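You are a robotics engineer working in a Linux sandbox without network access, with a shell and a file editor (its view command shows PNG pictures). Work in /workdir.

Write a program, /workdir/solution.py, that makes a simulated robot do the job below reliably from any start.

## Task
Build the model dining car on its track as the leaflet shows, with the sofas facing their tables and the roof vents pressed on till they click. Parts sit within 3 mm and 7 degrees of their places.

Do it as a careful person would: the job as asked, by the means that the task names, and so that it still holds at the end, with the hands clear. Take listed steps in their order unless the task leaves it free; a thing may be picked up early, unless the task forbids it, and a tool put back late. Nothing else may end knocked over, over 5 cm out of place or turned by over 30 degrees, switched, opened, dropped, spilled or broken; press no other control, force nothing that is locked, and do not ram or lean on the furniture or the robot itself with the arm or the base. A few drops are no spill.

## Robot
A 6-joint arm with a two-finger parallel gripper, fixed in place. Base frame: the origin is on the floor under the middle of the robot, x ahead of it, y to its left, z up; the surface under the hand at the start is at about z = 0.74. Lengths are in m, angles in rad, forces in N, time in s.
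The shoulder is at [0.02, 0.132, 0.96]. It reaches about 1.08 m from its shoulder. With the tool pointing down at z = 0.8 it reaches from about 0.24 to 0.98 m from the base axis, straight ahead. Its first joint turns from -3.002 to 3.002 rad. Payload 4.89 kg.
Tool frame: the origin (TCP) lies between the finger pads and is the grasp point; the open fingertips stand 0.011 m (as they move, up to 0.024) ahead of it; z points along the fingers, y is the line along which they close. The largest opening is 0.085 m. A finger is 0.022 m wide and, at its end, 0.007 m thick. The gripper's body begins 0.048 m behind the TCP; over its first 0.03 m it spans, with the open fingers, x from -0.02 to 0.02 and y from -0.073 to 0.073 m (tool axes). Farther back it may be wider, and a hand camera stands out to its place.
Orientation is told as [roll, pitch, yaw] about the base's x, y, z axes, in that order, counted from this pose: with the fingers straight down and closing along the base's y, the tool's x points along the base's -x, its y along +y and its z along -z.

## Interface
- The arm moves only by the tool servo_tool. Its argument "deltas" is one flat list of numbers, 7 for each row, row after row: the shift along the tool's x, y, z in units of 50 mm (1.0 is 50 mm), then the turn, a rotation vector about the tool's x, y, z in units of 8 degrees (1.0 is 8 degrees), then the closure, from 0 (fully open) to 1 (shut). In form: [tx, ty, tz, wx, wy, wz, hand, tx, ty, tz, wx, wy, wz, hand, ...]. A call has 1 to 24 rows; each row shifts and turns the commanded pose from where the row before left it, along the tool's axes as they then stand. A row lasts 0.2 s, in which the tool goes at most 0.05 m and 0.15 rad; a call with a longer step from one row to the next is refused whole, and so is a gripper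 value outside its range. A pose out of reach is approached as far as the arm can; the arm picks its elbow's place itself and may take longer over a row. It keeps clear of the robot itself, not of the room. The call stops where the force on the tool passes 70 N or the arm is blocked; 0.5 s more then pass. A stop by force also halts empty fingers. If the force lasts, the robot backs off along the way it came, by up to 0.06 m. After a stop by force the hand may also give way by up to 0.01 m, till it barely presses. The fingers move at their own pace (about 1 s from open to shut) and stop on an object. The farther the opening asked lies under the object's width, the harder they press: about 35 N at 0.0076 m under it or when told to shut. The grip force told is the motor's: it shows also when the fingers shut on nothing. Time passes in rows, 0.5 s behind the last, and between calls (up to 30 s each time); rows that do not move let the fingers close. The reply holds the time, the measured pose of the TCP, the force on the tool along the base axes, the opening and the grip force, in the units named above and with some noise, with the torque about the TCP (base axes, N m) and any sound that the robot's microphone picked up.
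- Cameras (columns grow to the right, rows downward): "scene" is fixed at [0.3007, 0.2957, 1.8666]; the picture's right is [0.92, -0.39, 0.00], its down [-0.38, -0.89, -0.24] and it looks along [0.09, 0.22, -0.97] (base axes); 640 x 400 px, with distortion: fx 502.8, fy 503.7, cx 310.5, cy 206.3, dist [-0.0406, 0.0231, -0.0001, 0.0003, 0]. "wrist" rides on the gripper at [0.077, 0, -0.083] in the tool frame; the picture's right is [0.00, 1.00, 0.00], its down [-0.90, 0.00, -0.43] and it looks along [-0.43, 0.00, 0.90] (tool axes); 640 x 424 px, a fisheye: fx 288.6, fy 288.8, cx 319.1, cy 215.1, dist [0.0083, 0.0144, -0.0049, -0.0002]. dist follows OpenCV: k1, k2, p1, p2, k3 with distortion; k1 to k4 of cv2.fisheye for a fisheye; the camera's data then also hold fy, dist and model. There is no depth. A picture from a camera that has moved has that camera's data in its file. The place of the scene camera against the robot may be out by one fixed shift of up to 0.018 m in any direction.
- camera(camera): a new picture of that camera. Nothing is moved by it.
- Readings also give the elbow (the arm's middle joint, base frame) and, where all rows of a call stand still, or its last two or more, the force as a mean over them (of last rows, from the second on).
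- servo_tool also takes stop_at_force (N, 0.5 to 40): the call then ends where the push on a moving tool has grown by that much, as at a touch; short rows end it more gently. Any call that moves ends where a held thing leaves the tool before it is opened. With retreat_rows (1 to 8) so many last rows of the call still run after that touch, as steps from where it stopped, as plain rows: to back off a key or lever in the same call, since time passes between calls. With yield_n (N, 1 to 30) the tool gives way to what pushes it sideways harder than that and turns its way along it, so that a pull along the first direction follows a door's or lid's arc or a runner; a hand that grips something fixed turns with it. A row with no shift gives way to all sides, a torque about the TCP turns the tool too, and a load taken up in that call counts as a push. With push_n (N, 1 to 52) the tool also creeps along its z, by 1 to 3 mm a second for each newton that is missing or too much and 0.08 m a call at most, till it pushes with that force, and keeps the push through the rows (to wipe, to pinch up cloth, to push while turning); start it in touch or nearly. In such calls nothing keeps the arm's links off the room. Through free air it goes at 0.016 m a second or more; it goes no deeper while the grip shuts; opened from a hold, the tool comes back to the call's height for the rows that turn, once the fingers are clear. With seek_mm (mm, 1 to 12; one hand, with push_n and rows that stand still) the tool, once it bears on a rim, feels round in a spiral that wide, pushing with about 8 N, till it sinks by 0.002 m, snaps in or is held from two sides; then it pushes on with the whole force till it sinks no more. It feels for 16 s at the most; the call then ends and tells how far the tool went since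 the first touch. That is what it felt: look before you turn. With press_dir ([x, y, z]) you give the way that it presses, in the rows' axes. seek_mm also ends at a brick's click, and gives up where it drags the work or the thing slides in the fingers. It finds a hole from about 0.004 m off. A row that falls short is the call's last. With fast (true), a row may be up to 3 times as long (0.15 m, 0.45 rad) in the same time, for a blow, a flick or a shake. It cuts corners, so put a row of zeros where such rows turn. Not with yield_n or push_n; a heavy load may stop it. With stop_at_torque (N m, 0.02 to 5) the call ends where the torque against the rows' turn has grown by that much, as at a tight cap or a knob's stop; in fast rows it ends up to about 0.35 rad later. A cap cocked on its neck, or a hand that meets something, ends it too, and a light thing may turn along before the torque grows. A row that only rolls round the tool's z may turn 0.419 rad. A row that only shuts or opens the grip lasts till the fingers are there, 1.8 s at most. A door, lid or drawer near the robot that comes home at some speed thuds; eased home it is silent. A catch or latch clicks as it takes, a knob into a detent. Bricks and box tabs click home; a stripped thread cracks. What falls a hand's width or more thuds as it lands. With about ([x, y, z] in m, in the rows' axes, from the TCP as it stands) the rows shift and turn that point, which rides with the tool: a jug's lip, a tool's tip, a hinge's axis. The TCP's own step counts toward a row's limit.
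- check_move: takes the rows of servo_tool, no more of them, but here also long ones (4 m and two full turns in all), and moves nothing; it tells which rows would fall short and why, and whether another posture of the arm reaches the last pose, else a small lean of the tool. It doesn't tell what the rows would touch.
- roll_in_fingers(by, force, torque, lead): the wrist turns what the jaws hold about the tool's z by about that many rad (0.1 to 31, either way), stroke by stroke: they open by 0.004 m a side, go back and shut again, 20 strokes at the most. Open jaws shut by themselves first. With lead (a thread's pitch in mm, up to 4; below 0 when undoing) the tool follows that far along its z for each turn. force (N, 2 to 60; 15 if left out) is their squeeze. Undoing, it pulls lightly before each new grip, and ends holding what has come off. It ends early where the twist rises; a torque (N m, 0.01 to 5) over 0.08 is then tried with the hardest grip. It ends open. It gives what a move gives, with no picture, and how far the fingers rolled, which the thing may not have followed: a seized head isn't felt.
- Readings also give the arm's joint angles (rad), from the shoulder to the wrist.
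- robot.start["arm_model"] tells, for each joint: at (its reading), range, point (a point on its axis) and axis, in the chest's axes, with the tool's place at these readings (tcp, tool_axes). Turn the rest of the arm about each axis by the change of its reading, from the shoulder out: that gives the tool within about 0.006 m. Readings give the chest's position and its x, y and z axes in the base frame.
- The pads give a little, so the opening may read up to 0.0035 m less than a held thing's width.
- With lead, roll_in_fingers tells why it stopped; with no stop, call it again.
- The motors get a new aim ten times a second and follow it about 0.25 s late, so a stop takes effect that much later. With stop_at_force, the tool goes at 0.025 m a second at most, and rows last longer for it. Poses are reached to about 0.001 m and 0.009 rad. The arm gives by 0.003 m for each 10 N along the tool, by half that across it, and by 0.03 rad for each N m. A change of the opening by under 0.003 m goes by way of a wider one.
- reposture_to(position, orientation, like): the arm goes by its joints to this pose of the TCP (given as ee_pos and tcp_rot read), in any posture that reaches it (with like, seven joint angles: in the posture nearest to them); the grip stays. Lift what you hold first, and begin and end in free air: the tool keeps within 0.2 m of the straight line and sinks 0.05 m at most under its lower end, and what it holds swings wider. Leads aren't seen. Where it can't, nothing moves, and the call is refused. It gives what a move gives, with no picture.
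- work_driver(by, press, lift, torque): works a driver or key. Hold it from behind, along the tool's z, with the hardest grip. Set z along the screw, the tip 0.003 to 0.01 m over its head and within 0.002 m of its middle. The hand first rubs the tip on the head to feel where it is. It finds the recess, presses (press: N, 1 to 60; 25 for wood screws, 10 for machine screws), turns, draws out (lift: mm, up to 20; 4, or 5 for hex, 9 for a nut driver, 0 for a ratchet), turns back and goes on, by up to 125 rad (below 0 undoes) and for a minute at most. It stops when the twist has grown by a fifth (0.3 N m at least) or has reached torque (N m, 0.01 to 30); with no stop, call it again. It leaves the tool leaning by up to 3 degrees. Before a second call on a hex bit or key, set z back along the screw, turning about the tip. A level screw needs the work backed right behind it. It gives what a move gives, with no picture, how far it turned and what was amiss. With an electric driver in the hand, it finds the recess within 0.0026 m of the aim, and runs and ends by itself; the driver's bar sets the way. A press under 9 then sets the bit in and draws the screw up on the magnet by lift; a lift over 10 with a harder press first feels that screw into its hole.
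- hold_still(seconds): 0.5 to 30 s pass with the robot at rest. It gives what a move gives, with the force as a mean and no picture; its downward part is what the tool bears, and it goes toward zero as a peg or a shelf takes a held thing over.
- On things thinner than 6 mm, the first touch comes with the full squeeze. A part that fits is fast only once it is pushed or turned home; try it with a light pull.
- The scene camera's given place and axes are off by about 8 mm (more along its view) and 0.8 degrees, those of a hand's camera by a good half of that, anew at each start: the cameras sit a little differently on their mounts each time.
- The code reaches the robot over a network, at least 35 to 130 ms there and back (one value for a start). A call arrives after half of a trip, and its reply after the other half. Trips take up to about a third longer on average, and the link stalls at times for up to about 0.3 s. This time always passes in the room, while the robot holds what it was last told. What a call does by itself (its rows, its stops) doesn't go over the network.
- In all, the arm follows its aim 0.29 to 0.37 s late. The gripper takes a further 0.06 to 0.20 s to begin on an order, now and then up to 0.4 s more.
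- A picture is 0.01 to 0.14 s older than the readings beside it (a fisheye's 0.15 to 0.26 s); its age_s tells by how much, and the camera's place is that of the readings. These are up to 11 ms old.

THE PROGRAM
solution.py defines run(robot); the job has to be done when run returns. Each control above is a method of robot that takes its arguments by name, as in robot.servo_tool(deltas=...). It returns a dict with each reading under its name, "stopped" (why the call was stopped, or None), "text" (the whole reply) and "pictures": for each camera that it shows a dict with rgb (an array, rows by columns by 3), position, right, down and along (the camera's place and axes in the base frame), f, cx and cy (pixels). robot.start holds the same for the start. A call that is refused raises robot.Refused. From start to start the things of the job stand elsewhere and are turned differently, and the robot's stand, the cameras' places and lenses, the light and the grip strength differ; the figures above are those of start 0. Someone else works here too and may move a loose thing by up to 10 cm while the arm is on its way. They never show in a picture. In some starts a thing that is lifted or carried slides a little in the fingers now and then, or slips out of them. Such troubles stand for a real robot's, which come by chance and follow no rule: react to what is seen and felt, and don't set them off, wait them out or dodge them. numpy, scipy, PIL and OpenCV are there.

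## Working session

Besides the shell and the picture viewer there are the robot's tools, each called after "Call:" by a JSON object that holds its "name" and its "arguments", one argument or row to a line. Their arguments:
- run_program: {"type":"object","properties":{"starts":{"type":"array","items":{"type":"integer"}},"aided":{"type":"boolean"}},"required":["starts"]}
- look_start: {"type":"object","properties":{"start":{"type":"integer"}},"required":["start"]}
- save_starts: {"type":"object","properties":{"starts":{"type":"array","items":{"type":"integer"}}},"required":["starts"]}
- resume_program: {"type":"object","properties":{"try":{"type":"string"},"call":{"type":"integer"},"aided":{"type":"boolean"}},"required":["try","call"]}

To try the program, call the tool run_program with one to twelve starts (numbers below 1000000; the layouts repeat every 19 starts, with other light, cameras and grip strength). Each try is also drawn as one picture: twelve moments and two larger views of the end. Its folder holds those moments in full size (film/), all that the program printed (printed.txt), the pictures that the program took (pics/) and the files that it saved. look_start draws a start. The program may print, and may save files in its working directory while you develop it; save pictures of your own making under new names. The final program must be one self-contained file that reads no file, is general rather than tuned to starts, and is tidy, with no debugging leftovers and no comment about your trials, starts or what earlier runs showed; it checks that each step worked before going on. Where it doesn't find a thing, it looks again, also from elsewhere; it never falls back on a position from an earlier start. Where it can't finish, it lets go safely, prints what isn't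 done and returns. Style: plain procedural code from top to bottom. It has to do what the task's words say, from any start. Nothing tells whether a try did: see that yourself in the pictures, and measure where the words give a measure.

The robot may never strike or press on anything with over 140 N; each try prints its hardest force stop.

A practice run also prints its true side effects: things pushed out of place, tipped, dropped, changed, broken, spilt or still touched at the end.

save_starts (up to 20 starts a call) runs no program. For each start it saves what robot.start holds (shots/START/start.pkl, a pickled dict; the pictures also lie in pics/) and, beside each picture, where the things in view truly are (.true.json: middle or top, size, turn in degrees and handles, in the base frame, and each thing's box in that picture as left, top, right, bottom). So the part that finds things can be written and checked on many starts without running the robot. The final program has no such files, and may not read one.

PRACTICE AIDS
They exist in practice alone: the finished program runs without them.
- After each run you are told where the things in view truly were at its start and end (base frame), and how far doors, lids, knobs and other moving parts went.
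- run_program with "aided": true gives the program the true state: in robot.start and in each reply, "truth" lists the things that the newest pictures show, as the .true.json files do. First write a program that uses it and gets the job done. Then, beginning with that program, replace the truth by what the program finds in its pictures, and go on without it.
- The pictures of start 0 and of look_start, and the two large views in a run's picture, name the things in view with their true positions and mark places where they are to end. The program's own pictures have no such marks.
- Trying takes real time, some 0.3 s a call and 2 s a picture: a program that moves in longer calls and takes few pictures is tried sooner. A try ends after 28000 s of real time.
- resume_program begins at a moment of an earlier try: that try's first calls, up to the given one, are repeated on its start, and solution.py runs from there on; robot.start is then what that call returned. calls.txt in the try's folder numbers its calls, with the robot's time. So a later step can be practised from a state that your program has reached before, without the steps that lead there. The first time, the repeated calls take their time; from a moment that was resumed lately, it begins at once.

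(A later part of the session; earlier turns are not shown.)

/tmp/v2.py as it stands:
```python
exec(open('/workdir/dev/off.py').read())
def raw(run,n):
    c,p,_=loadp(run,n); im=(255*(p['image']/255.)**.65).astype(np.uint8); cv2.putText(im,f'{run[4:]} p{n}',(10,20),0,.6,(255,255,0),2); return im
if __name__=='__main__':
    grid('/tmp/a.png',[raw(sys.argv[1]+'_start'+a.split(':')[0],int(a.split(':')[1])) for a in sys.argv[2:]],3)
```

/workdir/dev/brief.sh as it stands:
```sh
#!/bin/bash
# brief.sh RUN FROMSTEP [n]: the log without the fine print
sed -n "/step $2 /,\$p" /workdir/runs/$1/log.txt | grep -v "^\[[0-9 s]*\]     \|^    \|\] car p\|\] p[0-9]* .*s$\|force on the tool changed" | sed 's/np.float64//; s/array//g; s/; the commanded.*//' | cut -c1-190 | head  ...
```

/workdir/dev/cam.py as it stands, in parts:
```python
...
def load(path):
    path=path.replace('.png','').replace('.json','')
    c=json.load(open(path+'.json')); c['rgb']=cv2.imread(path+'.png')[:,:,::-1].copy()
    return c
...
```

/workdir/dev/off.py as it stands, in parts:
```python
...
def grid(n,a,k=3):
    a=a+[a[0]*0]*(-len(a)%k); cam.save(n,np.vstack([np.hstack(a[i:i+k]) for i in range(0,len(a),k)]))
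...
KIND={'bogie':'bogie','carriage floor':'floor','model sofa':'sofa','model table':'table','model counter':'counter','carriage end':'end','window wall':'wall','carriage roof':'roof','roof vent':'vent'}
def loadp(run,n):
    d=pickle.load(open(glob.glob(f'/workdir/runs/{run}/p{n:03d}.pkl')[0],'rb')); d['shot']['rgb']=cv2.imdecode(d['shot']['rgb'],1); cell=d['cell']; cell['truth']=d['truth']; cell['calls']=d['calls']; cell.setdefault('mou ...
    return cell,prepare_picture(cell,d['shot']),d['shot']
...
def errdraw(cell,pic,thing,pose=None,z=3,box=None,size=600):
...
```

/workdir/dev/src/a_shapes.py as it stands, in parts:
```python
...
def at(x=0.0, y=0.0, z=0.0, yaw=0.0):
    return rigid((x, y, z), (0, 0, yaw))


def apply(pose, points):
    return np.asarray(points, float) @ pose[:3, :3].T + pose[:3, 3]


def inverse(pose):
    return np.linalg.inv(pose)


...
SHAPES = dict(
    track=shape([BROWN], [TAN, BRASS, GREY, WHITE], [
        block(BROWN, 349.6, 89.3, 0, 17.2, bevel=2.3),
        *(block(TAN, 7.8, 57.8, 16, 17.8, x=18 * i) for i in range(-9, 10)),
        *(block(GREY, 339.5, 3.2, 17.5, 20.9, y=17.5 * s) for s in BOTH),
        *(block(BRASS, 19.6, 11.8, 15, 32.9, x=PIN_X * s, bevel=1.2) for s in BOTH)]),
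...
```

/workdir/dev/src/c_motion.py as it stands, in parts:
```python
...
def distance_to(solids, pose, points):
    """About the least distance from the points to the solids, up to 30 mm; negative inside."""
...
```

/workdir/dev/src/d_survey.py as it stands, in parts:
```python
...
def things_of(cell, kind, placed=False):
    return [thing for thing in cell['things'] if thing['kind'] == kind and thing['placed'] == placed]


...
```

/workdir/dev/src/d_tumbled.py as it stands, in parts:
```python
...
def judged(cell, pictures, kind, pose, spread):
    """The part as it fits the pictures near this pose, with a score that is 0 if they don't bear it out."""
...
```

View /tmp/a.png

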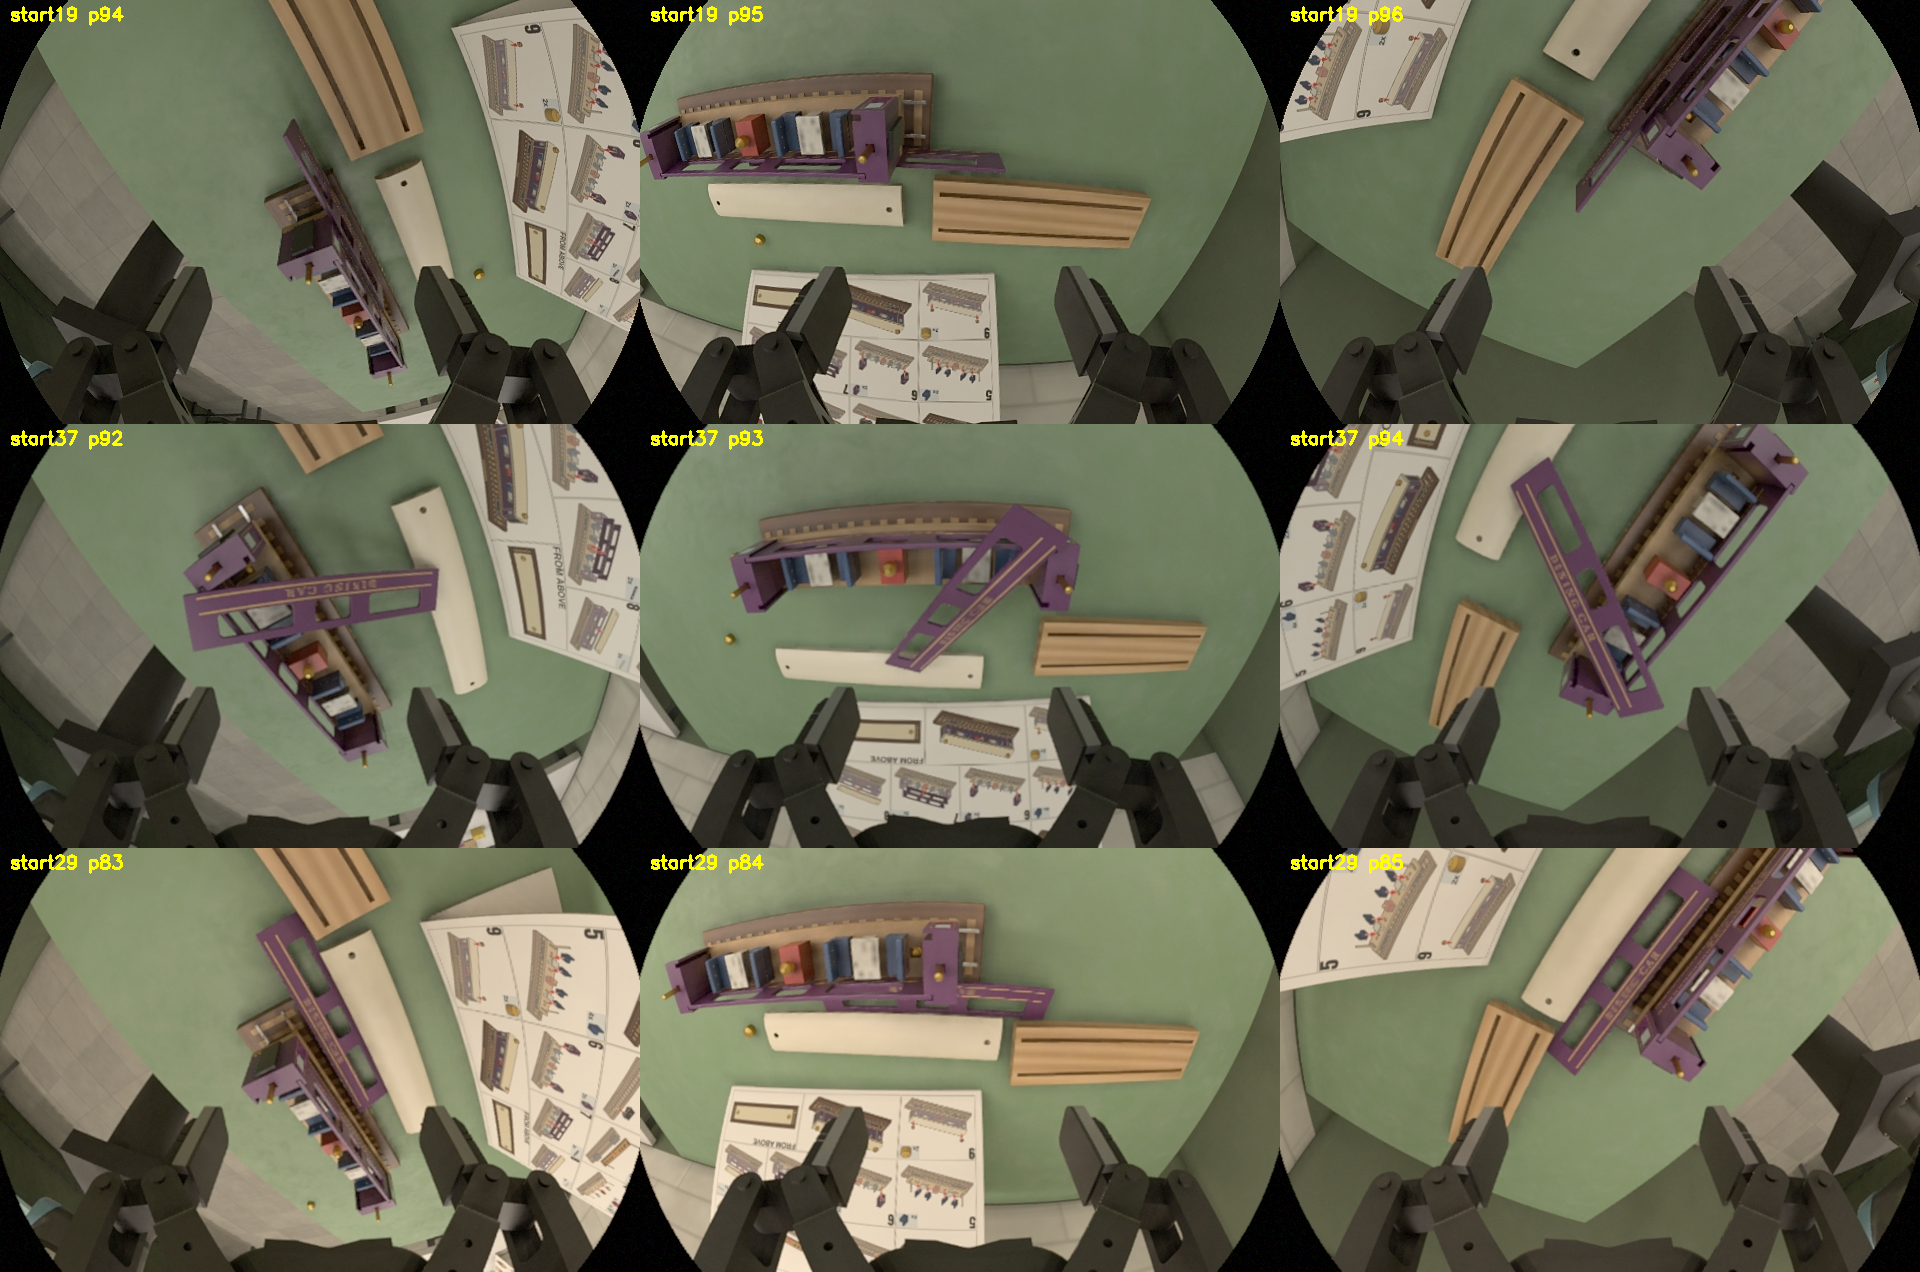

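```bash
cd /workdir/runs; ls | sed 's/_start.*//' | uniq -c | tr '\n' ' '; echo; for f in */log.txt; do awk -v f=${f%/log.txt} '/===== step/{s=$5" "$6} /TEST DROP/{td=NR} /\] pick p/{pk=$1$2} /found /{fo=$5" "$6" "$7} /left the tool|MISHAP.*slipped/{ if (NR-td>4 && NR-last>4) {print f, s, pk, fo, "|", substr($0,1,110)}; last=NR}' $f; done | cut -c1-200; echo; for f in */log.txt; do grep -c "\] pick p" $f; done | paste -sd+ | bc
```

```text
      1 002       1 003       1 004       1 005       1 006       1 007       1 008       1 010       2 011       1 012       1 013       1 014       4 015      12 016       1 017       1 018      12 019      12 020       1 021       1 022       1 023      12 024 
015_start4 6 sofa   | [187 335s] STOPPED stopped in row 12: the held thing left the tool; the commanded pose is now the measured one
016_start2 2 floor   | [101 192s] STOPPED stopped in row 8: the held thing left the tool; the commanded pose is now the measured one
016_start6 11 end   | [384 679s] STOPPED stopped in row 8: the held thing left the tool; the commanded pose is now the measured one
016_start8 2 floor   | [108 199s] STOPPED stopped in row 11: the held thing left the tool; the commanded pose is now the measured one
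019_start12 3 counter [98223s] [226.91 504.17 740.43 | [99 227s] STOPPED stopped in row 13: the held thing left the tool; the commanded pose is now the measured one 
019_start12 4 table [166403s] [224.53 619.49 740.43 | [167 406s] STOPPED stopped in row 12: the held thing left the tool; the commanded pose is now the measured one
019_start18 9 sofa [243509s] [138.62 967.06 740.88 | [244 514s] STOPPED stopped in row 9: the held thing left the tool; the commanded pose is now the measured one 
019_start2 2 floor [69172s] [324.12 359.32 740.26 | [70 174s] STOPPED stopped in row 9: the held thing left the tool; the commanded pose is now the measured one [
019_start4 11 end [278614s] [ 622.98 163.78 | [279 616s] STOPPED stopped in row 9: the held thing left the tool; the commanded pose is now the measured one 
019_start6 9 sofa [266557s] [682.72 207.49 740.47 | [267 559s] STOPPED stopped in row 8: the held thing left the tool; the commanded pose is now the measured one 
020_start18 8 sofa [231485s] [ 76.86 768.86 | [232 489s] STOPPED stopped in row 18: the held thing left the tool; the commanded pose is now the measured one
020_start18 13 wall [4601023s] [294.71 865.02 746.34 | [461 1026s] STOPPED stopped in row 9: the held thing left the tool; the commanded pose is now the measured one
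020_start2 4 table [107253s] [484.28 705.96 740.27 | [108 259s] STOPPED stopped in row 24: the held thing left the tool; the commanded pose is now the measured one
020_start3 14 roof [4581054s] [759.11 90.06 741.81 | [459 1055s] STOPPED stopped in row 3: the held thing left the tool; the commanded pose is now the measured one
020_start4 14 roof [379871s] [569.76 551.31 740.41 | [380 874s] STOPPED stopped in row 10: the held thing left the tool; the commanded pose is now the measured one
020_start4 15 vent [421984s] [441.3 249.44 740.41 | [422 987s] STOPPED stopped in row 12: the held thing left the tool; the commanded pose is now the measured one
020_start6 2 floor [77180s] [289.83 359.56 740.34 | [78 182s] STOPPED stopped in row 8: the held thing left the tool; the commanded pose is now the measured one [
024_start20 0 bogie [3893s] [ 481.49 -214.96 | [39 96s] STOPPED stopped in row 8: the held thing left the tool; the commanded pose is now the measured one [-
024_start20 5 table [155364s] [452.83 358.4 740.42 | [156 367s] STOPPED stopped in row 13: the held thing left the tool; the commanded pose is now the measured one
024_start20 11 end [306713s] [ 612.95 -405.51 | [307 715s] STOPPED stopped in row 8: the held thing left the tool; the commanded pose is now the measured one 
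024_start20 11 end [326777s] [ 595.83 -412.41 | [327 783s] STOPPED stopped in row 19: the held thing left the tool; the commanded pose is now the measured one
024_start20 12 wall [4821164s] [776.58 418.78 746.42 | [483 1166s] STOPPED stopped in row 7: the held thing left the tool; the commanded pose is now the measured one
024_start21 13 wall [415859s] [520.93 659.37 742.06 | [516 1137s] STOPPED stopped in row 1: the held thing left the tool; the commanded pose is now the measured one
024_start24 0 bogie [3479s] [664.1 283.16 740.47 | [35 81s] STOPPED stopped in row 4: the held thing left the tool; the commanded pose is now the measured one [-
024_start24 4 table [135288s] [121.24 748.94 740.47 | [136 291s] STOPPED stopped in row 10: the held thing left the tool; the commanded pose is now the measured one
024_start24 13 wall [420931s] [ 382.81 699.17 | [479 1110s] STOPPED stopped in row 1: the held thing left the tool; the commanded pose is now the measured one
024_start28 13 wall [5301168s] [264.91 728.55 745.84 | [531 1170s] STOPPED stopped in row 8: the held thing left the tool; the commanded pose is now the measured one
024_start33 13 wall [359758s] [437.03 537.3 742.79 | [668 1886s] STOPPED stopped in row 1: the held thing left the tool; the commanded pose is now the measured one
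024_start35 0 bogie [4294s] [ 443.21 -228.94 | [43 96s] STOPPED stopped in row 9: the held thing left the tool; the commanded pose is now the measured one [0
024_start37 2 floor [90214s] [355.48 451.3 740.67 | [91 218s] STOPPED stopped in row 12: the held thing left the tool; the commanded pose is now the measured one 
024_start37 9 sofa [223502s] [138.82 966.01 740.67 | [224 507s] STOPPED stopped in row 15: the held thing left the tool; the commanded pose is now the measured one
bash: bc: command not found
```

```bash
cd /workdir/dev; cat t_loc.py
```

```text
exec(open('/workdir/dev/off.py').read())
import re,multiprocessing as mp
def one(a):
    run,kind,n0,n1,last,old=a
    cell,pic,_=loadp(run,n0); last=at(*last[:3],np.radians(last[3]))
    point=np.append(last[:2,3],cell['table']+20); t0=time.time()
    patches=stray_patches(cell,pic,kind,point)[:3]
    L=[loadp(run,n) for n in range(n0+1,min(n0+4,n1+1))]; pictures=[l[1] for l in L]
    # the spot the views were aimed at
    A=sum(np.eye(3)-np.outer(p['tool'][:3,2],p['tool'][:3,2]) for p in pictures); b=sum((np.eye(3)-np.outer(p['tool'][:3,2],p['tool'][:3,2]))@p['tool'][:3,3] for p in pictures)
    spot=np.linalg.lstsq(A,b,rcond=None)[0]; spot[2]=point[2]
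    planes=[grazing_planes(camera_pose(cell,p)[:3,3],patch,spot[2]) for p in pictures for patch in stray_patches(cell,p,kind,spot)[:1]]
    poses=poses_between(np.vstack(planes),kind) if len(planes)>1 else []
    t=best_fit(cell,pictures,kind,[last,*poses])
    k=SHAPES[kind]['corners']; mid=apply(t['pose'],(k.min(0)+k.max(0))/2)
    tr=[x for l in L for x in l[0]['truth'] if KIND.get(x['name'])==kind]
    x=min(tr,key=lambda x:np.linalg.norm(np.array(x['centre'])*1000-mid),default=None)
    return '%s %s p%03d first patch %s from spot | score %.2f tilt %.0f | true tilt %s d %s | old %s | %.0fs'%(run,kind,n0,[round(np.linalg.norm(p.mean(0)-spot[:2])) for p in patches],t['score'],np.degrees(np.arccos(np.clip(t['pose'][2,2],-1,1))),x and x['tilt'],x and (np.array(x['centre'])*1000-mid).round(1),old,time.time()-t0)
jobs=[]
for run in sys.argv[1:]:
    kind=None; seen=[]
    for l in open(f'/workdir/runs/{run}/log.txt'):
        if m:=re.search(r'===== step \d+ (\w+)',l): kind=m[1]
        if m:=re.search(r'LOCATE p(\d+)-(\d+) \d+s \[(.*?)\] -> (.*)',l):
            last=np.array(m[3].split(),float)
            if any(k==kind and np.linalg.norm(last[:2]-q[:2])<8 for k,q in seen): continue
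            seen.append((kind,last)); o=re.search(r"'(tilt \d+)', np.float64\((\d.\d\d)",m[4])
            jobs.append((run,kind,int(m[1]),int(m[2]),last,o and o.groups()))
if __name__=='__main__':
    with mp.Pool(2) as P:
        for r in P.imap(one,jobs): print(r,flush=True)
```

```bash
cd /workdir/dev; cat > /tmp/w.py <<'P'
exec(open('/workdir/dev/off.py').read())
ims=[]
for run,ns,nx in (('024_start22',(110,111,112),113),('024_start24',(111,112,113),114)):
    c2,_,_=loadp(run,nx); w=[t for t in c2['things'] if t['kind']=='wall' and not t['placed']][0]
    for n in ns:
        cell,pic,_=loadp(run,n); ims.append(errdraw(cell,pic,w,z=None,size=640))
    print([x for x in cell['truth'] if 'wall' in x['name']])
grid('/tmp/a.png',ims,3)
P
python /tmp/w.py
```

```text
[{'name': 'window wall', 'centre': [0.641, 0.149, 0.818], 'size': [0.262, 0.004, 0.05], 'yaw': 90.0, 'tilt': 0, 'foot_top_z': [0.793, 0.843]}, {'name': 'window wall', 'centre': [0.765, 0.298, 0.758], 'size': [0.262, 0.004, 0.05], 'yaw': 125.0, 'tilt': 73, 'foot_top_z': [0.739, 0.776]}]
[{'name': 'window wall', 'centre': [0.382, 0.526, 0.818], 'size': [0.262, 0.004, 0.05], 'yaw': 135.0, 'tilt': 0, 'foot_top_z': [0.793, 0.843]}, {'name': 'window wall', 'centre': [0.376, 0.726, 0.756], 'size': [0.262, 0.004, 0.05], 'yaw': -170.0, 'tilt': 81, 'foot_top_z': [0.74, 0.772]}]
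```

View /tmp/a.png

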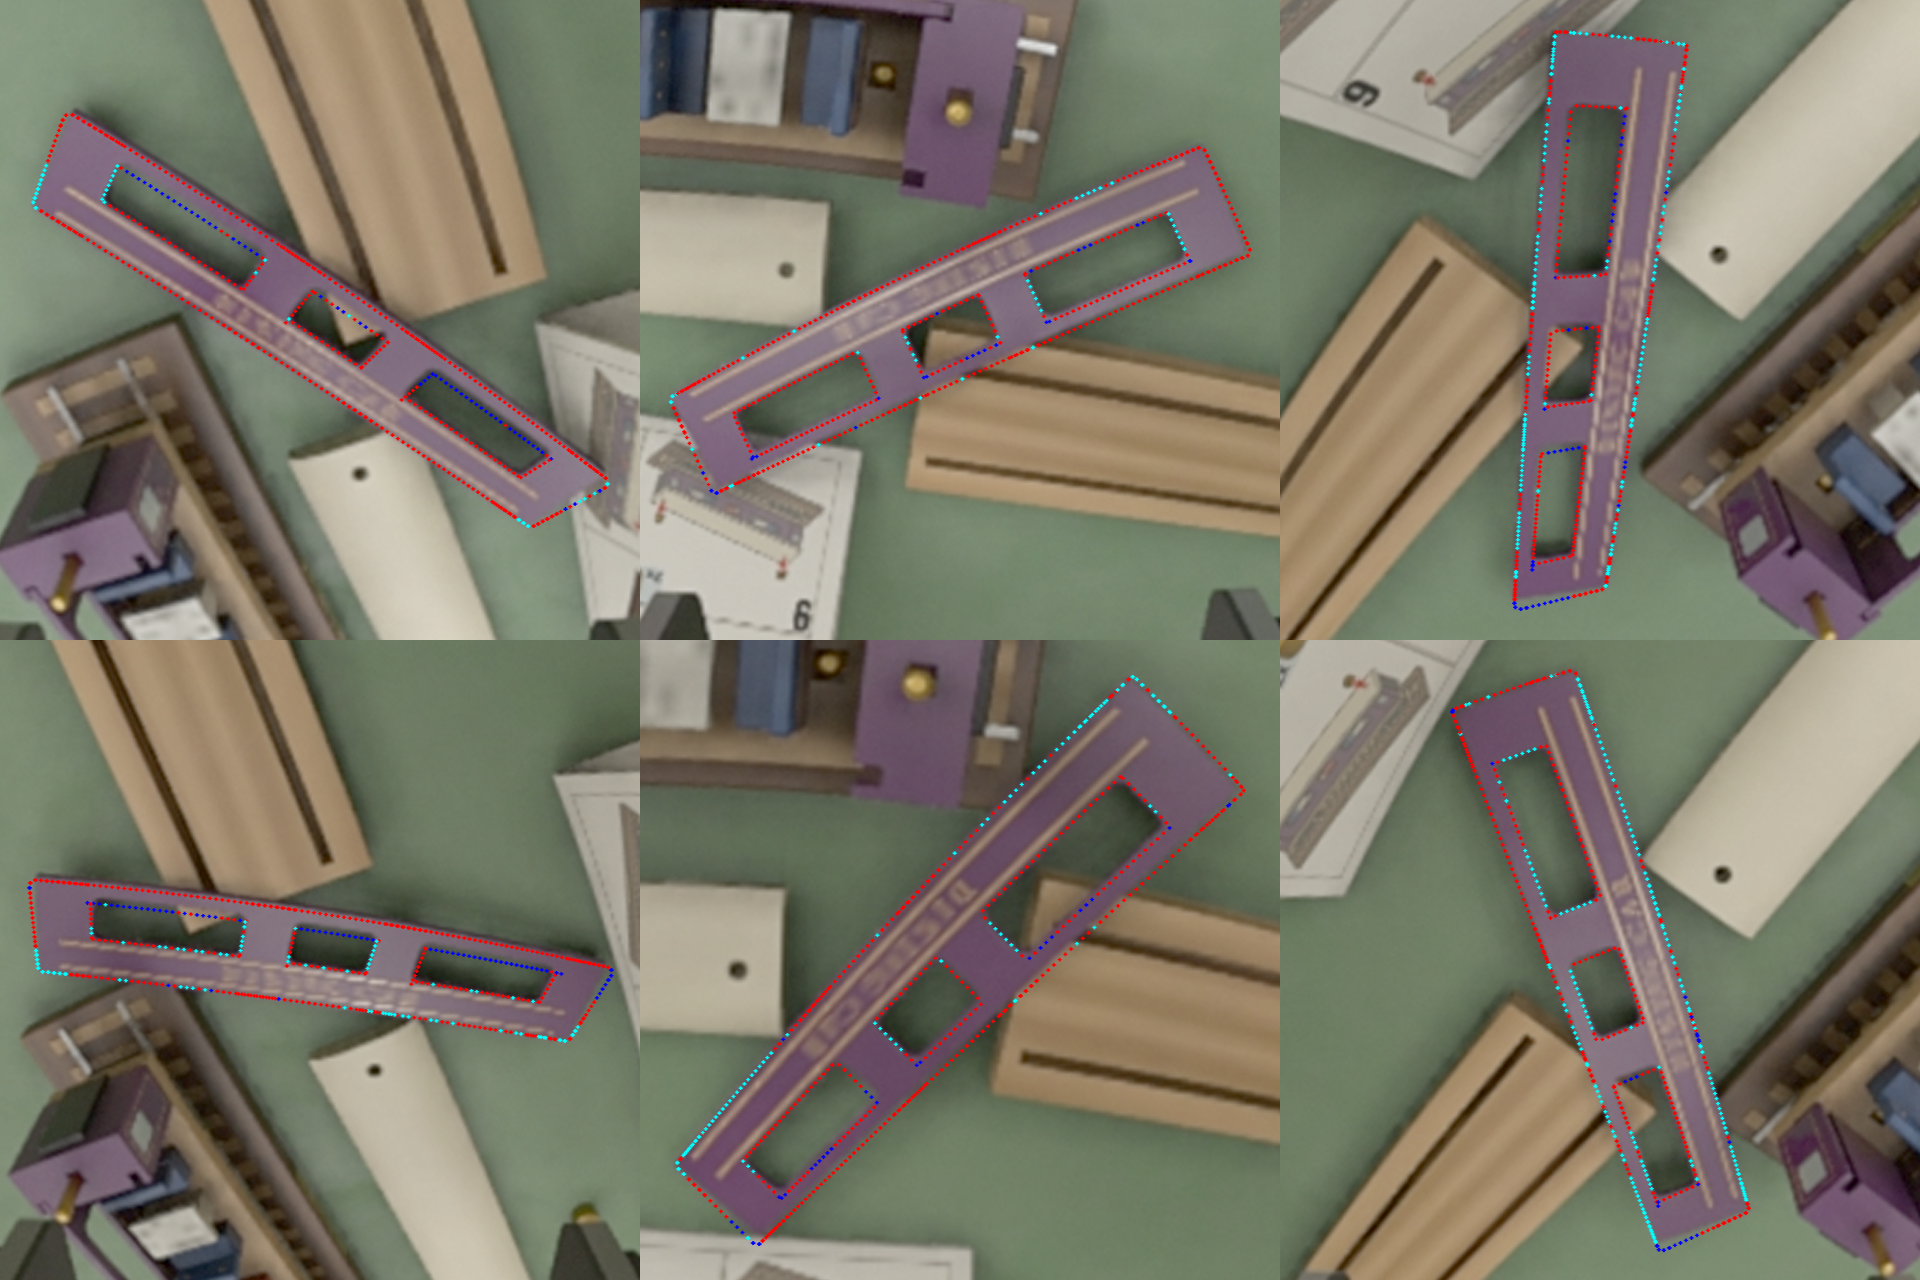

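```bash
cd /workdir/dev; cat > t_ref.py <<'P'
# refinement variants on recorded LOCATE sets, starting from the logged result
exec(open('/workdir/dev/off.py').read())
import re,multiprocessing as mp,os
def feat(pic,k,l):
    im=pic['image']; s=im.sum(2,keepdims=True)+40
    return dict(pic,image=((im-im.mean(2,keepdims=True))/s*k+l*im).astype(np.float32))
def one(a):
    run,kind,n0,n1,xyz=a
    if not os.path.exists(f'/workdir/runs/{run}/p{n1+1:03d}.pkl'): return None
    c2,_,_=loadp(run,n1+1); w=[t for t in c2['things'] if t['kind']==kind and not t['placed'] and np.linalg.norm(t['pose'][:3,3]-xyz)<1.5]
    if not w: return None
    L=[loadp(run,n) for n in range(n0+1,n0+4)]; cell=L[0][0]; pics=[l[1] for l in L]
    k=SHAPES[kind]['corners']; M=(k.min(0)+k.max(0))/2
    tr=[x for l in L for x in l[0]['truth'] if KIND.get(x['name'])==kind]
    x=min(tr,key=lambda x:np.linalg.norm(np.array(x['centre'])*1000-apply(w[0]['pose'],M)),default=None)
    if not x: return None
    out=[]
    def err(p): return '%4.1f %4.1f %3.0f'%(np.linalg.norm((np.array(x['centre'])*1000-apply(p,M))[:2]),x['centre'][2]*1000-apply(p,M)[2],np.degrees(np.arccos(np.clip(p[2,2],-1,1)))-x['tilt'])
    out.append(err(w[0]['pose']))
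    for kk,l in ((0,1),(500,.3),(700,0.1)):
        t=judged(cell,[feat(p,kk,l) for p in pics],kind,w[0]['pose'],(3,3,3,.1,.1,3/SHAPES[kind]['radius']))
        out.append(err(t['pose'])+' %.2f'%t['score'])
    return '%s %-7s p%03d tilt %3d | '%(run,kind,n0,x['tilt'])+' | '.join(out)
jobs=[]
for run in sorted(glob.glob('/workdir/runs/024_*')):
    run=run.split('/')[-1]; kind=None; seen=[]
    for l in open(f'/workdir/runs/{run}/log.txt'):
        if m:=re.search(r'===== step \d+ (\w+)',l): kind=m[1]
        if m:=re.search(r'LOCATE p(\d+)-(\d+) \d+s \[(.*?)\] -> \(array\(\[(.*?)\]',l):
            xyz=np.array(m[4].split(','),float)[:3]
            if any(k==kind and np.linalg.norm(xyz-q)<12 for k,q in seen) or int(m[2])-int(m[1])!=3: continue
            seen.append((kind,xyz)); jobs.append((run,kind,int(m[1]),int(m[2]),xyz))
if __name__=='__main__':
    with mp.Pool(2) as P:
        for r in P.imap(one,sorted(jobs,key=lambda j:j[1])):
            if r: print(r,flush=True)
P
time python t_ref.py
```

```text
024_start19 bogie   p015 tilt   0 |  0.7 -2.1   0 |  0.9 -2.1   0 1.72 |  0.8 -1.6   0 1.76 |  0.8 -0.7   0 1.66
024_start20 bogie   p015 tilt   0 |  0.3 -2.7   0 |  0.5 -2.1   1 1.67 |  0.5 -1.5   1 1.63 |  0.9 -1.1   2 1.44
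024_start21 bogie   p015 tilt   0 |  0.8 -2.3   0 |  0.9 -1.8   0 1.70 |  0.6 -1.7   1 1.67 |  0.2 -1.5   2 1.51
024_start22 bogie   p014 tilt   0 |  1.7 -3.2   0 |  1.3 -2.5   1 1.71 |  1.4 -2.1   0 1.73 |  1.3 -1.3   1 1.54
024_start24 bogie   p014 tilt   0 |  0.7 -2.8   0 |  0.6 -2.7   1 1.71 |  0.6 -2.1   0 1.67 |  0.6 -1.1   0 1.52
024_start28 bogie   p018 tilt   0 |  0.4 -2.7   0 |  0.3 -2.1   0 1.67 |  0.2 -1.7   0 1.70 |  0.3 -1.0   1 1.54
024_start29 bogie   p018 tilt   0 |  1.0 -2.9   0 |  0.9 -2.9   0 1.71 |  0.8 -2.4   1 1.73 |  0.8 -1.6   0 1.56
024_start32 bogie   p014 tilt   0 |  1.0 -2.6   0 |  1.0 -2.3   1 1.70 |  0.8 -1.8   0 1.68 |  1.2 -1.2   2 1.46
024_start33 bogie   p018 tilt   0 |  0.2 -3.0   0 |  0.1 -2.7   0 1.70 |  0.1 -2.1   1 1.75 |  0.1 -1.2   1 1.56
024_start35 bogie   p015 tilt   0 |  1.2 -2.5   0 |  0.9 -2.0   0 1.66 |  0.9 -1.5   0 1.77 |  0.9 -0.5   0 1.63
024_start36 bogie   p014 tilt   0 |  0.9 -2.8   0 |  0.8 -2.3   1 1.69 |  0.9 -1.8   1 1.64 |  0.9 -1.0   1 1.52
024_start37 bogie   p016 tilt   0 |  0.6 -3.0   0 |  1.0 -2.5   0 1.68 |  1.0 -1.7   1 1.68 |  1.0 -1.0   1 1.55
024_start22 counter p031 tilt   0 |  6.1  4.8  84 |  6.1  5.1  84 1.33 |  5.9  4.7  84 1.35 |  5.9  4.7  84 1.35
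024_start22 counter p036 tilt  90 | 14.7 -0.7   0 | 14.7 -0.8   1 1.43 | 14.6 -0.7   1 1.42 | 14.6 -0.7   1 1.42
024_start22 counter p041 tilt 180 |  1.1 -1.1  -0 |  1.1 -1.3  -1 1.89 |  1.1 -1.4  -1 1.84 |  1.1 -1.4  -1 1.84
024_start22 counter p046 tilt  90 |  1.3 -0.7   0 |  1.3 -0.8   1 1.80 |  1.2 -0.8   1 1.75 |  1.2 -0.8   1 1.74
024_start22 counter p051 tilt   0 |  1.0 -1.1   0 |  0.9 -1.3   1 1.85 |  1.0 -1.4   1 1.74 |  1.0 -1.4   1 1.74
024_start28 counter p035 tilt   0 |  0.6 -0.7   0 |  0.6 -0.8   1 1.83 |  0.6 -0.7   0 1.78 |  0.6 -0.7   0 1.78
024_start20 end     p069 tilt   0 |  0.7 -0.4 180 |  0.7 -0.4 180 1.65 |  1.0 -0.7 179 1.46 |  1.1 -0.9 178 0.00
024_start20 end     p074 tilt   0 |  4.1 -0.4   0 |  4.1 -0.4   0 1.55 |  3.7 -0.7   1 1.43 |  3.6 -0.9   2 1.37
024_start22 sofa    p076 tilt   0 |  1.0 -1.3   0 |  0.7 -1.3   0 1.79 |  0.7 -2.1   3 1.54 |  0.9 -2.2   3 1.47
024_start37 sofa    p059 tilt  90 |  0.7 -0.6   0 |  0.7 -0.8  -1 1.73 |  0.9 -1.3   1 1.56 |  0.9 -1.3   1 1.55
024_start37 sofa    p064 tilt   0 |  0.3 -1.1   0 |  0.4 -1.4   1 1.71 |  0.3 -1.9   3 1.45 |  0.3 -2.1   3 1.45
024_start19 table   p044 tilt   0 |  0.8 -0.5   0 |  1.3 -1.0   2 1.78 |  1.1 -0.9   1 1.80 |  1.0 -0.9   1 1.67
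024_start19 table   p049 tilt   0 |  1.0 -0.5   0 |  1.1 -0.7   1 1.81 |  1.1 -0.7   1 1.82 |  1.2 -0.5   0 1.72
024_start20 table   p040 tilt   0 |  0.7 -1.1   0 |  0.7 -1.4   1 1.76 |  0.6 -1.4   1 1.76 |  0.8 -2.0   5 1.50
024_start21 table   p036 tilt   0 |  1.0 -0.6   0 |  1.0 -0.7   1 1.74 |  1.1 -0.7   1 1.76 |  1.2 -1.3   3 1.57
024_start24 table   p035 tilt  71 |  1.4 -0.6   1 |  1.3 -0.5   1 1.59 |  1.5 -0.8   0 1.58 |  1.7 -0.7   0 1.46
024_start24 table   p040 tilt   0 |  1.1 -1.1   0 |  1.0 -1.3   1 1.76 |  1.0 -1.3   1 1.79 |  1.0 -1.7   2 1.59
024_start24 table   p049 tilt   0 |  0.7 -1.1   0 |  0.6 -1.4   1 1.76 |  0.6 -1.4   1 1.77 |  0.6 -1.7   3 1.53
024_start35 table   p092 tilt   0 |  0.8 -0.9   0 |  0.3 -1.3   2 1.74 |  0.2 -1.2   2 1.75 |  0.4 -1.2   1 1.57
024_start21 wall    p086 tilt  90 |  0.4 -1.5   0 |  0.4  0.7  -2 1.35 |  0.4  0.6  -3 1.39 |  0.5  0.6  -4 1.34
024_start21 wall    p093 tilt  90 |  0.3 -1.5   0 |  1.1  2.2  -7 1.31 |  0.8  0.4  -3 1.40 |  0.8  0.5  -4 1.31
024_start21 wall    p106 tilt  90 |  1.1 -0.1  -0 |  1.2 -3.4  -7 0.00 |  0.8 -1.0  -2 1.52 |  0.9 -0.7  -1 1.43
024_start21 wall    p113 tilt  90 |  1.2 -0.1   0 |  1.0 -0.3   0 1.32 |  1.0 -1.4  -3 1.43 |  1.0 -1.4  -3 1.38
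024_start21 wall    p120 tilt  90 |  0.9  0.5  -0 |  0.8 -0.2  -4 1.39 |  0.9  0.1  -1 1.41 |  0.9  0.0  -1 1.33
024_start22 wall    p109 tilt  73 |  1.3 -4.4  -8 |  1.3 -4.4  -8 1.33 |  1.4 -2.1  -2 1.47 |  1.4 -2.0  -2 1.42
024_start24 wall    p103 tilt  82 |  1.0 -2.5  -4 |  0.7 -4.0  -8 0.00 |  0.7 -1.3  -1 1.44 |  0.7 -1.3  -1 1.35
024_start28 wall    p088 tilt  93 |  0.4 -0.7  -1 |  0.4 -0.7  -1 1.37 |  0.1 -0.6   2 1.40 |  0.2 -0.2   1 1.34
024_start28 wall    p095 tilt  90 |  1.0  0.1  -0 |  1.2 -0.2  -4 1.42 |  1.0  0.2  -1 1.50 |  0.9  0.2  -1 1.44
024_start28 wall    p103 tilt   0 |  0.5  0.4   0 |  0.5  0.4   0 1.33 |  3.3  1.4   7 1.12 |  3.4  1.7   7 1.11
024_start32 wall    p094 tilt  90 |  1.0  0.2  -0 |  0.9 -0.1  -1 1.38 |  1.0  0.4  -2 1.46 |  1.1  0.5  -2 1.44
024_start36 wall    p080 tilt  91 |  1.7 -0.5  -3 |  1.8 -0.6  -3 1.39 |  1.4 -0.2  -0 1.44 |  1.3 -0.0   0 1.38
024_start36 wall    p087 tilt  90 |  1.2 -0.0  -0 |  1.1  0.4  -2 1.33 |  1.3  0.2   1 1.41 |  1.3  0.2   1 1.35
024_start36 wall    p120 tilt   0 |  1.2  1.1   0 |  1.2  1.1   0 1.39 |  0.9  1.7   0 1.28 |  0.7  1.9   0 1.27
real	0m35.891s
user	0m59.996s
sys	0m8.437s
```

```bash
cd /workdir/dev; cat > /tmp/ph.py <<'P'
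exec(open('/workdir/dev/off.py').read())
import re
lay=pickle.load(open('/workdir/dev/lay.pkl','rb'))
sc={}
for run in sorted(glob.glob('/workdir/runs/02[04]_*')):
    txt=open(run+'/log.txt').read()
    cell=pickle.load(open(run+'/s00.pkl','rb'))['cell']; lf=things_of(cell,'leaflet',True)[0]
    for l in txt.split('\n'):
        for k,x,y,a,s in re.findall(r'\+(\w+)\((-?\d+),(-?\d+),(-?\d+)\|([\d.]+)\)',l):
            sc.setdefault(k,[]).append(float(s))
            if k!='leaflet' and float(s)<1.42:
                p=at(float(x),float(y),cell['table'],np.radians(float(a)))
                print(run[-11:],l.split()[2],k,s,apply(inverse(lf['pose']),p[:3,3]).round(),'dist %.0f'%distance_to(SHAPES['leaflet']['solids'],lf['pose'],apply(p,SHAPES[k]['cloud'])),'track',apply(inverse(cell['track']['pose']),p[:3,3])[:2].round())
for k,v in sc.items(): print(k,len(v),np.percentile(v,[0,5,25,50,100]))
P
python /tmp/ph.py; ./brief.sh 024_start22 3 30 | cut -c1-170 | head -22; python /tmp/v2.py 024 22:31 22:32 22:33 22:34 22:37 22:38 20:70 20:71 20:72
```

```text
020_start15 p010 bogie 1.32 [415. -26.   0.] dist 30 track [351. 192.]
020_start15 p019 table 1.16 [197. 150.   0.] dist -1 track [140. 375.]
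020_start18 p010 sofa 1.37 [-433. -107.   -0.] dist 30 track [-487.  118.]
/020_start2 p052 table 1.32 [-248. -386.   -0.] dist 30 track [-158. -131.]
/020_start2 p137 table 1.33 [  -4. -352.   -0.] dist 30 track [  88. -118.]
/020_start3 p010 vent 1.35 [188. -46.   0.] dist 30 track [276. 127.]
024_start19 p018 table 1.10 [204. 134.   0.] dist -1 track [130. 401.]
024_start19 p042 table 1.23 [-205.  145.   -0.] dist -1 track [-278.  369.]
024_start24 p010 vent 1.39 [ 52. -61.   0.] dist 30 track [ 79. 191.]
024_start28 p042 table 1.27 [ 148. -419.    0.] dist 30 track [  85. -221.]
024_start37 p012 roof 1.29 [126. -71.   0.] dist 30 track [ 70. 181.]
024_start37 p013 roof 1.13 [126. -74.   0.] dist 30 track [ 69. 177.]
024_start37 p027 roof 1.39 [117. -67.   0.] dist 25 track [ 60. 184.]
floor 24 [1.74 1.77 1.83 1.9  1.96]
rack 24 [1.42 1.44 1.57 1.65 1.81]
roof 29 [1.13 1.33 1.47 1.59 1.81]
bogie 48 [1.32 1.48 1.57 1.64 1.79]
counter 24 [1.44 1.55 1.67 1.73 1.83]
table 55 [1.1  1.26 1.69 1.76 1.92]
sofa 99 [1.37 1.57 1.7  1.82 1.94]
end 48 [1.68 1.7  1.74 1.79 1.92]
vent 48 [1.35 1.48 1.59 1.66 1.76]
leaflet 24 [0.69 0.7  0.77 0.79 0.88]
[105 238s] ===== step 3 counter (0, 0, 53, 0) real 348
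[109 247s] found counter [576.4  622.3  740.86  96.39] tilt 0 TRUE d [-1.4  0.7 -1.1] yaw -84.0 tilt 0
[109 247s] grip of 24 0.1s ('fit', [-264.0, -0.0], 36, 47, ([ 0.  ,  0.  , 28.92]), 'cost 1.0', 'stretch 699')
[113 254s] MISHAP counter it could not be taken (next t06) tool [576.26 622.2  810.4  -83.69] line ['g', 'g', 'pick_up']
[123 276s] LOCATE p031-034 33s [576.4  622.3  740.86 -83.61] -> (([551.63, 541.35, 752.11, 119.49]), 'tilt 84', (1.3480850386339018), 'TRUE d [ 0.4 -6.1  4.8] yaw -78.0 t
[123 276s] found counter [551.63 541.35 752.11 119.49] tilt 84 TRUE d [ 0.4 -6.1  4.8] yaw -78.0 tilt 0
[123 276s] grip of 505 0.1s ('SHIFT', [-78.0, 30.0], 36, np.int64(47), ([-17.97,  -0.  ,  25.75]), 'cost 5.6', 'stretch 726')
[133 304s] pick p035 gap 35.9 F [-0.07 -0.08 -0.11] [-0.04  0.    0.39  0.   -2.69  0.  ] TRUE d [ 0.6 -6.   5.8] yaw -77.0 tilt 1
[139 321s] set down [585.53 529.56 739.58  90.24] tilt 0 track [-379.72  -80.07   -1.28]
[150 348s] LOCATE p036-039 46s [585.53 529.56 739.58  90.24] -> (([585.88, 519.45, 751.66,  90.97]), 'tilt 90', (1.5951600551728669), 'TRUE d [ -0.9 -14.7  -0.7] yaw 157.
[150 348s] found counter [585.88 519.45 751.66  90.97] tilt 90 TRUE d [ -0.9 -14.7  -0.7] yaw 157.0 tilt 90
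[150 348s] grip of 655 0.2s ('SHIFT', [-90.0, 30.0], 36, np.int64(47), ([16.54,  0.  , 23.75]), 'cost 6.4', 'stretch 746')
[158 376s] pick p040 gap 36.1 F [ 0.11 -0.11  0.46] [0.57 0.   0.71 0.   2.01 0.  ] TRUE d [ -0.8 -14.5  -0.7] yaw 26.0 tilt 90
[163 392s] set down [585.69 530.   754.55 -29.81] tilt 0 track [-380.17  -79.92   13.7 ]
[173 416s] LOCATE p041-044 33s [585.69 530.   754.55 -29.81] -> (([585.12, 529.77, 779.36, -29.57]), 'tilt 180', (2.1691664967034328), 'TRUE d [-1.1  0.2 -1.1] yaw 150.0 
[173 416s] found counter [585.12 529.77 779.36 -29.57] tilt 180 TRUE d [-1.1  0.2 -1.1] yaw 150.0 tilt 180
[173 416s] grip of 365 0.1s ('SHIFT', [60.0, 30.0], 22, np.int64(33), ([-0.  ,  7.97, -7.81]), 'cost 4.6', 'stretch 518')
[180 438s] pick p045 gap 22.0 F [-0.34 -0.11  0.15] [-0.28 -0.    0.66  0.   -2.   -0.  ] TRUE d [-0.9 -0.2 -0.1] yaw 150.0 tilt 180
[185 455s] set down [576.25 525.94 758.07  29.74] tilt 90 track [-376.11  -89.36   17.21]
[196 481s] LOCATE p046-049 27s [576.25 525.94 758.07  29.74] -> (([576.62, 525.22, 758.71,  29.76]), 'tilt 90', (2.050891742835457), 'TRUE d [-1.2  0.5 -0.7] yaw -150.0 t
[196 481s] found counter [576.62 525.22 758.71  29.76] tilt 90 TRUE d [-1.2  0.5 -0.7] yaw -150.0 tilt 90
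[196 481s] grip of 1190 0.1s ('SHIFT', [-240.0, 30.0], 22, np.int64(33), ([-0.  , 20.46, 24.31]), 'cost 5.4', 'stretch 600')
```

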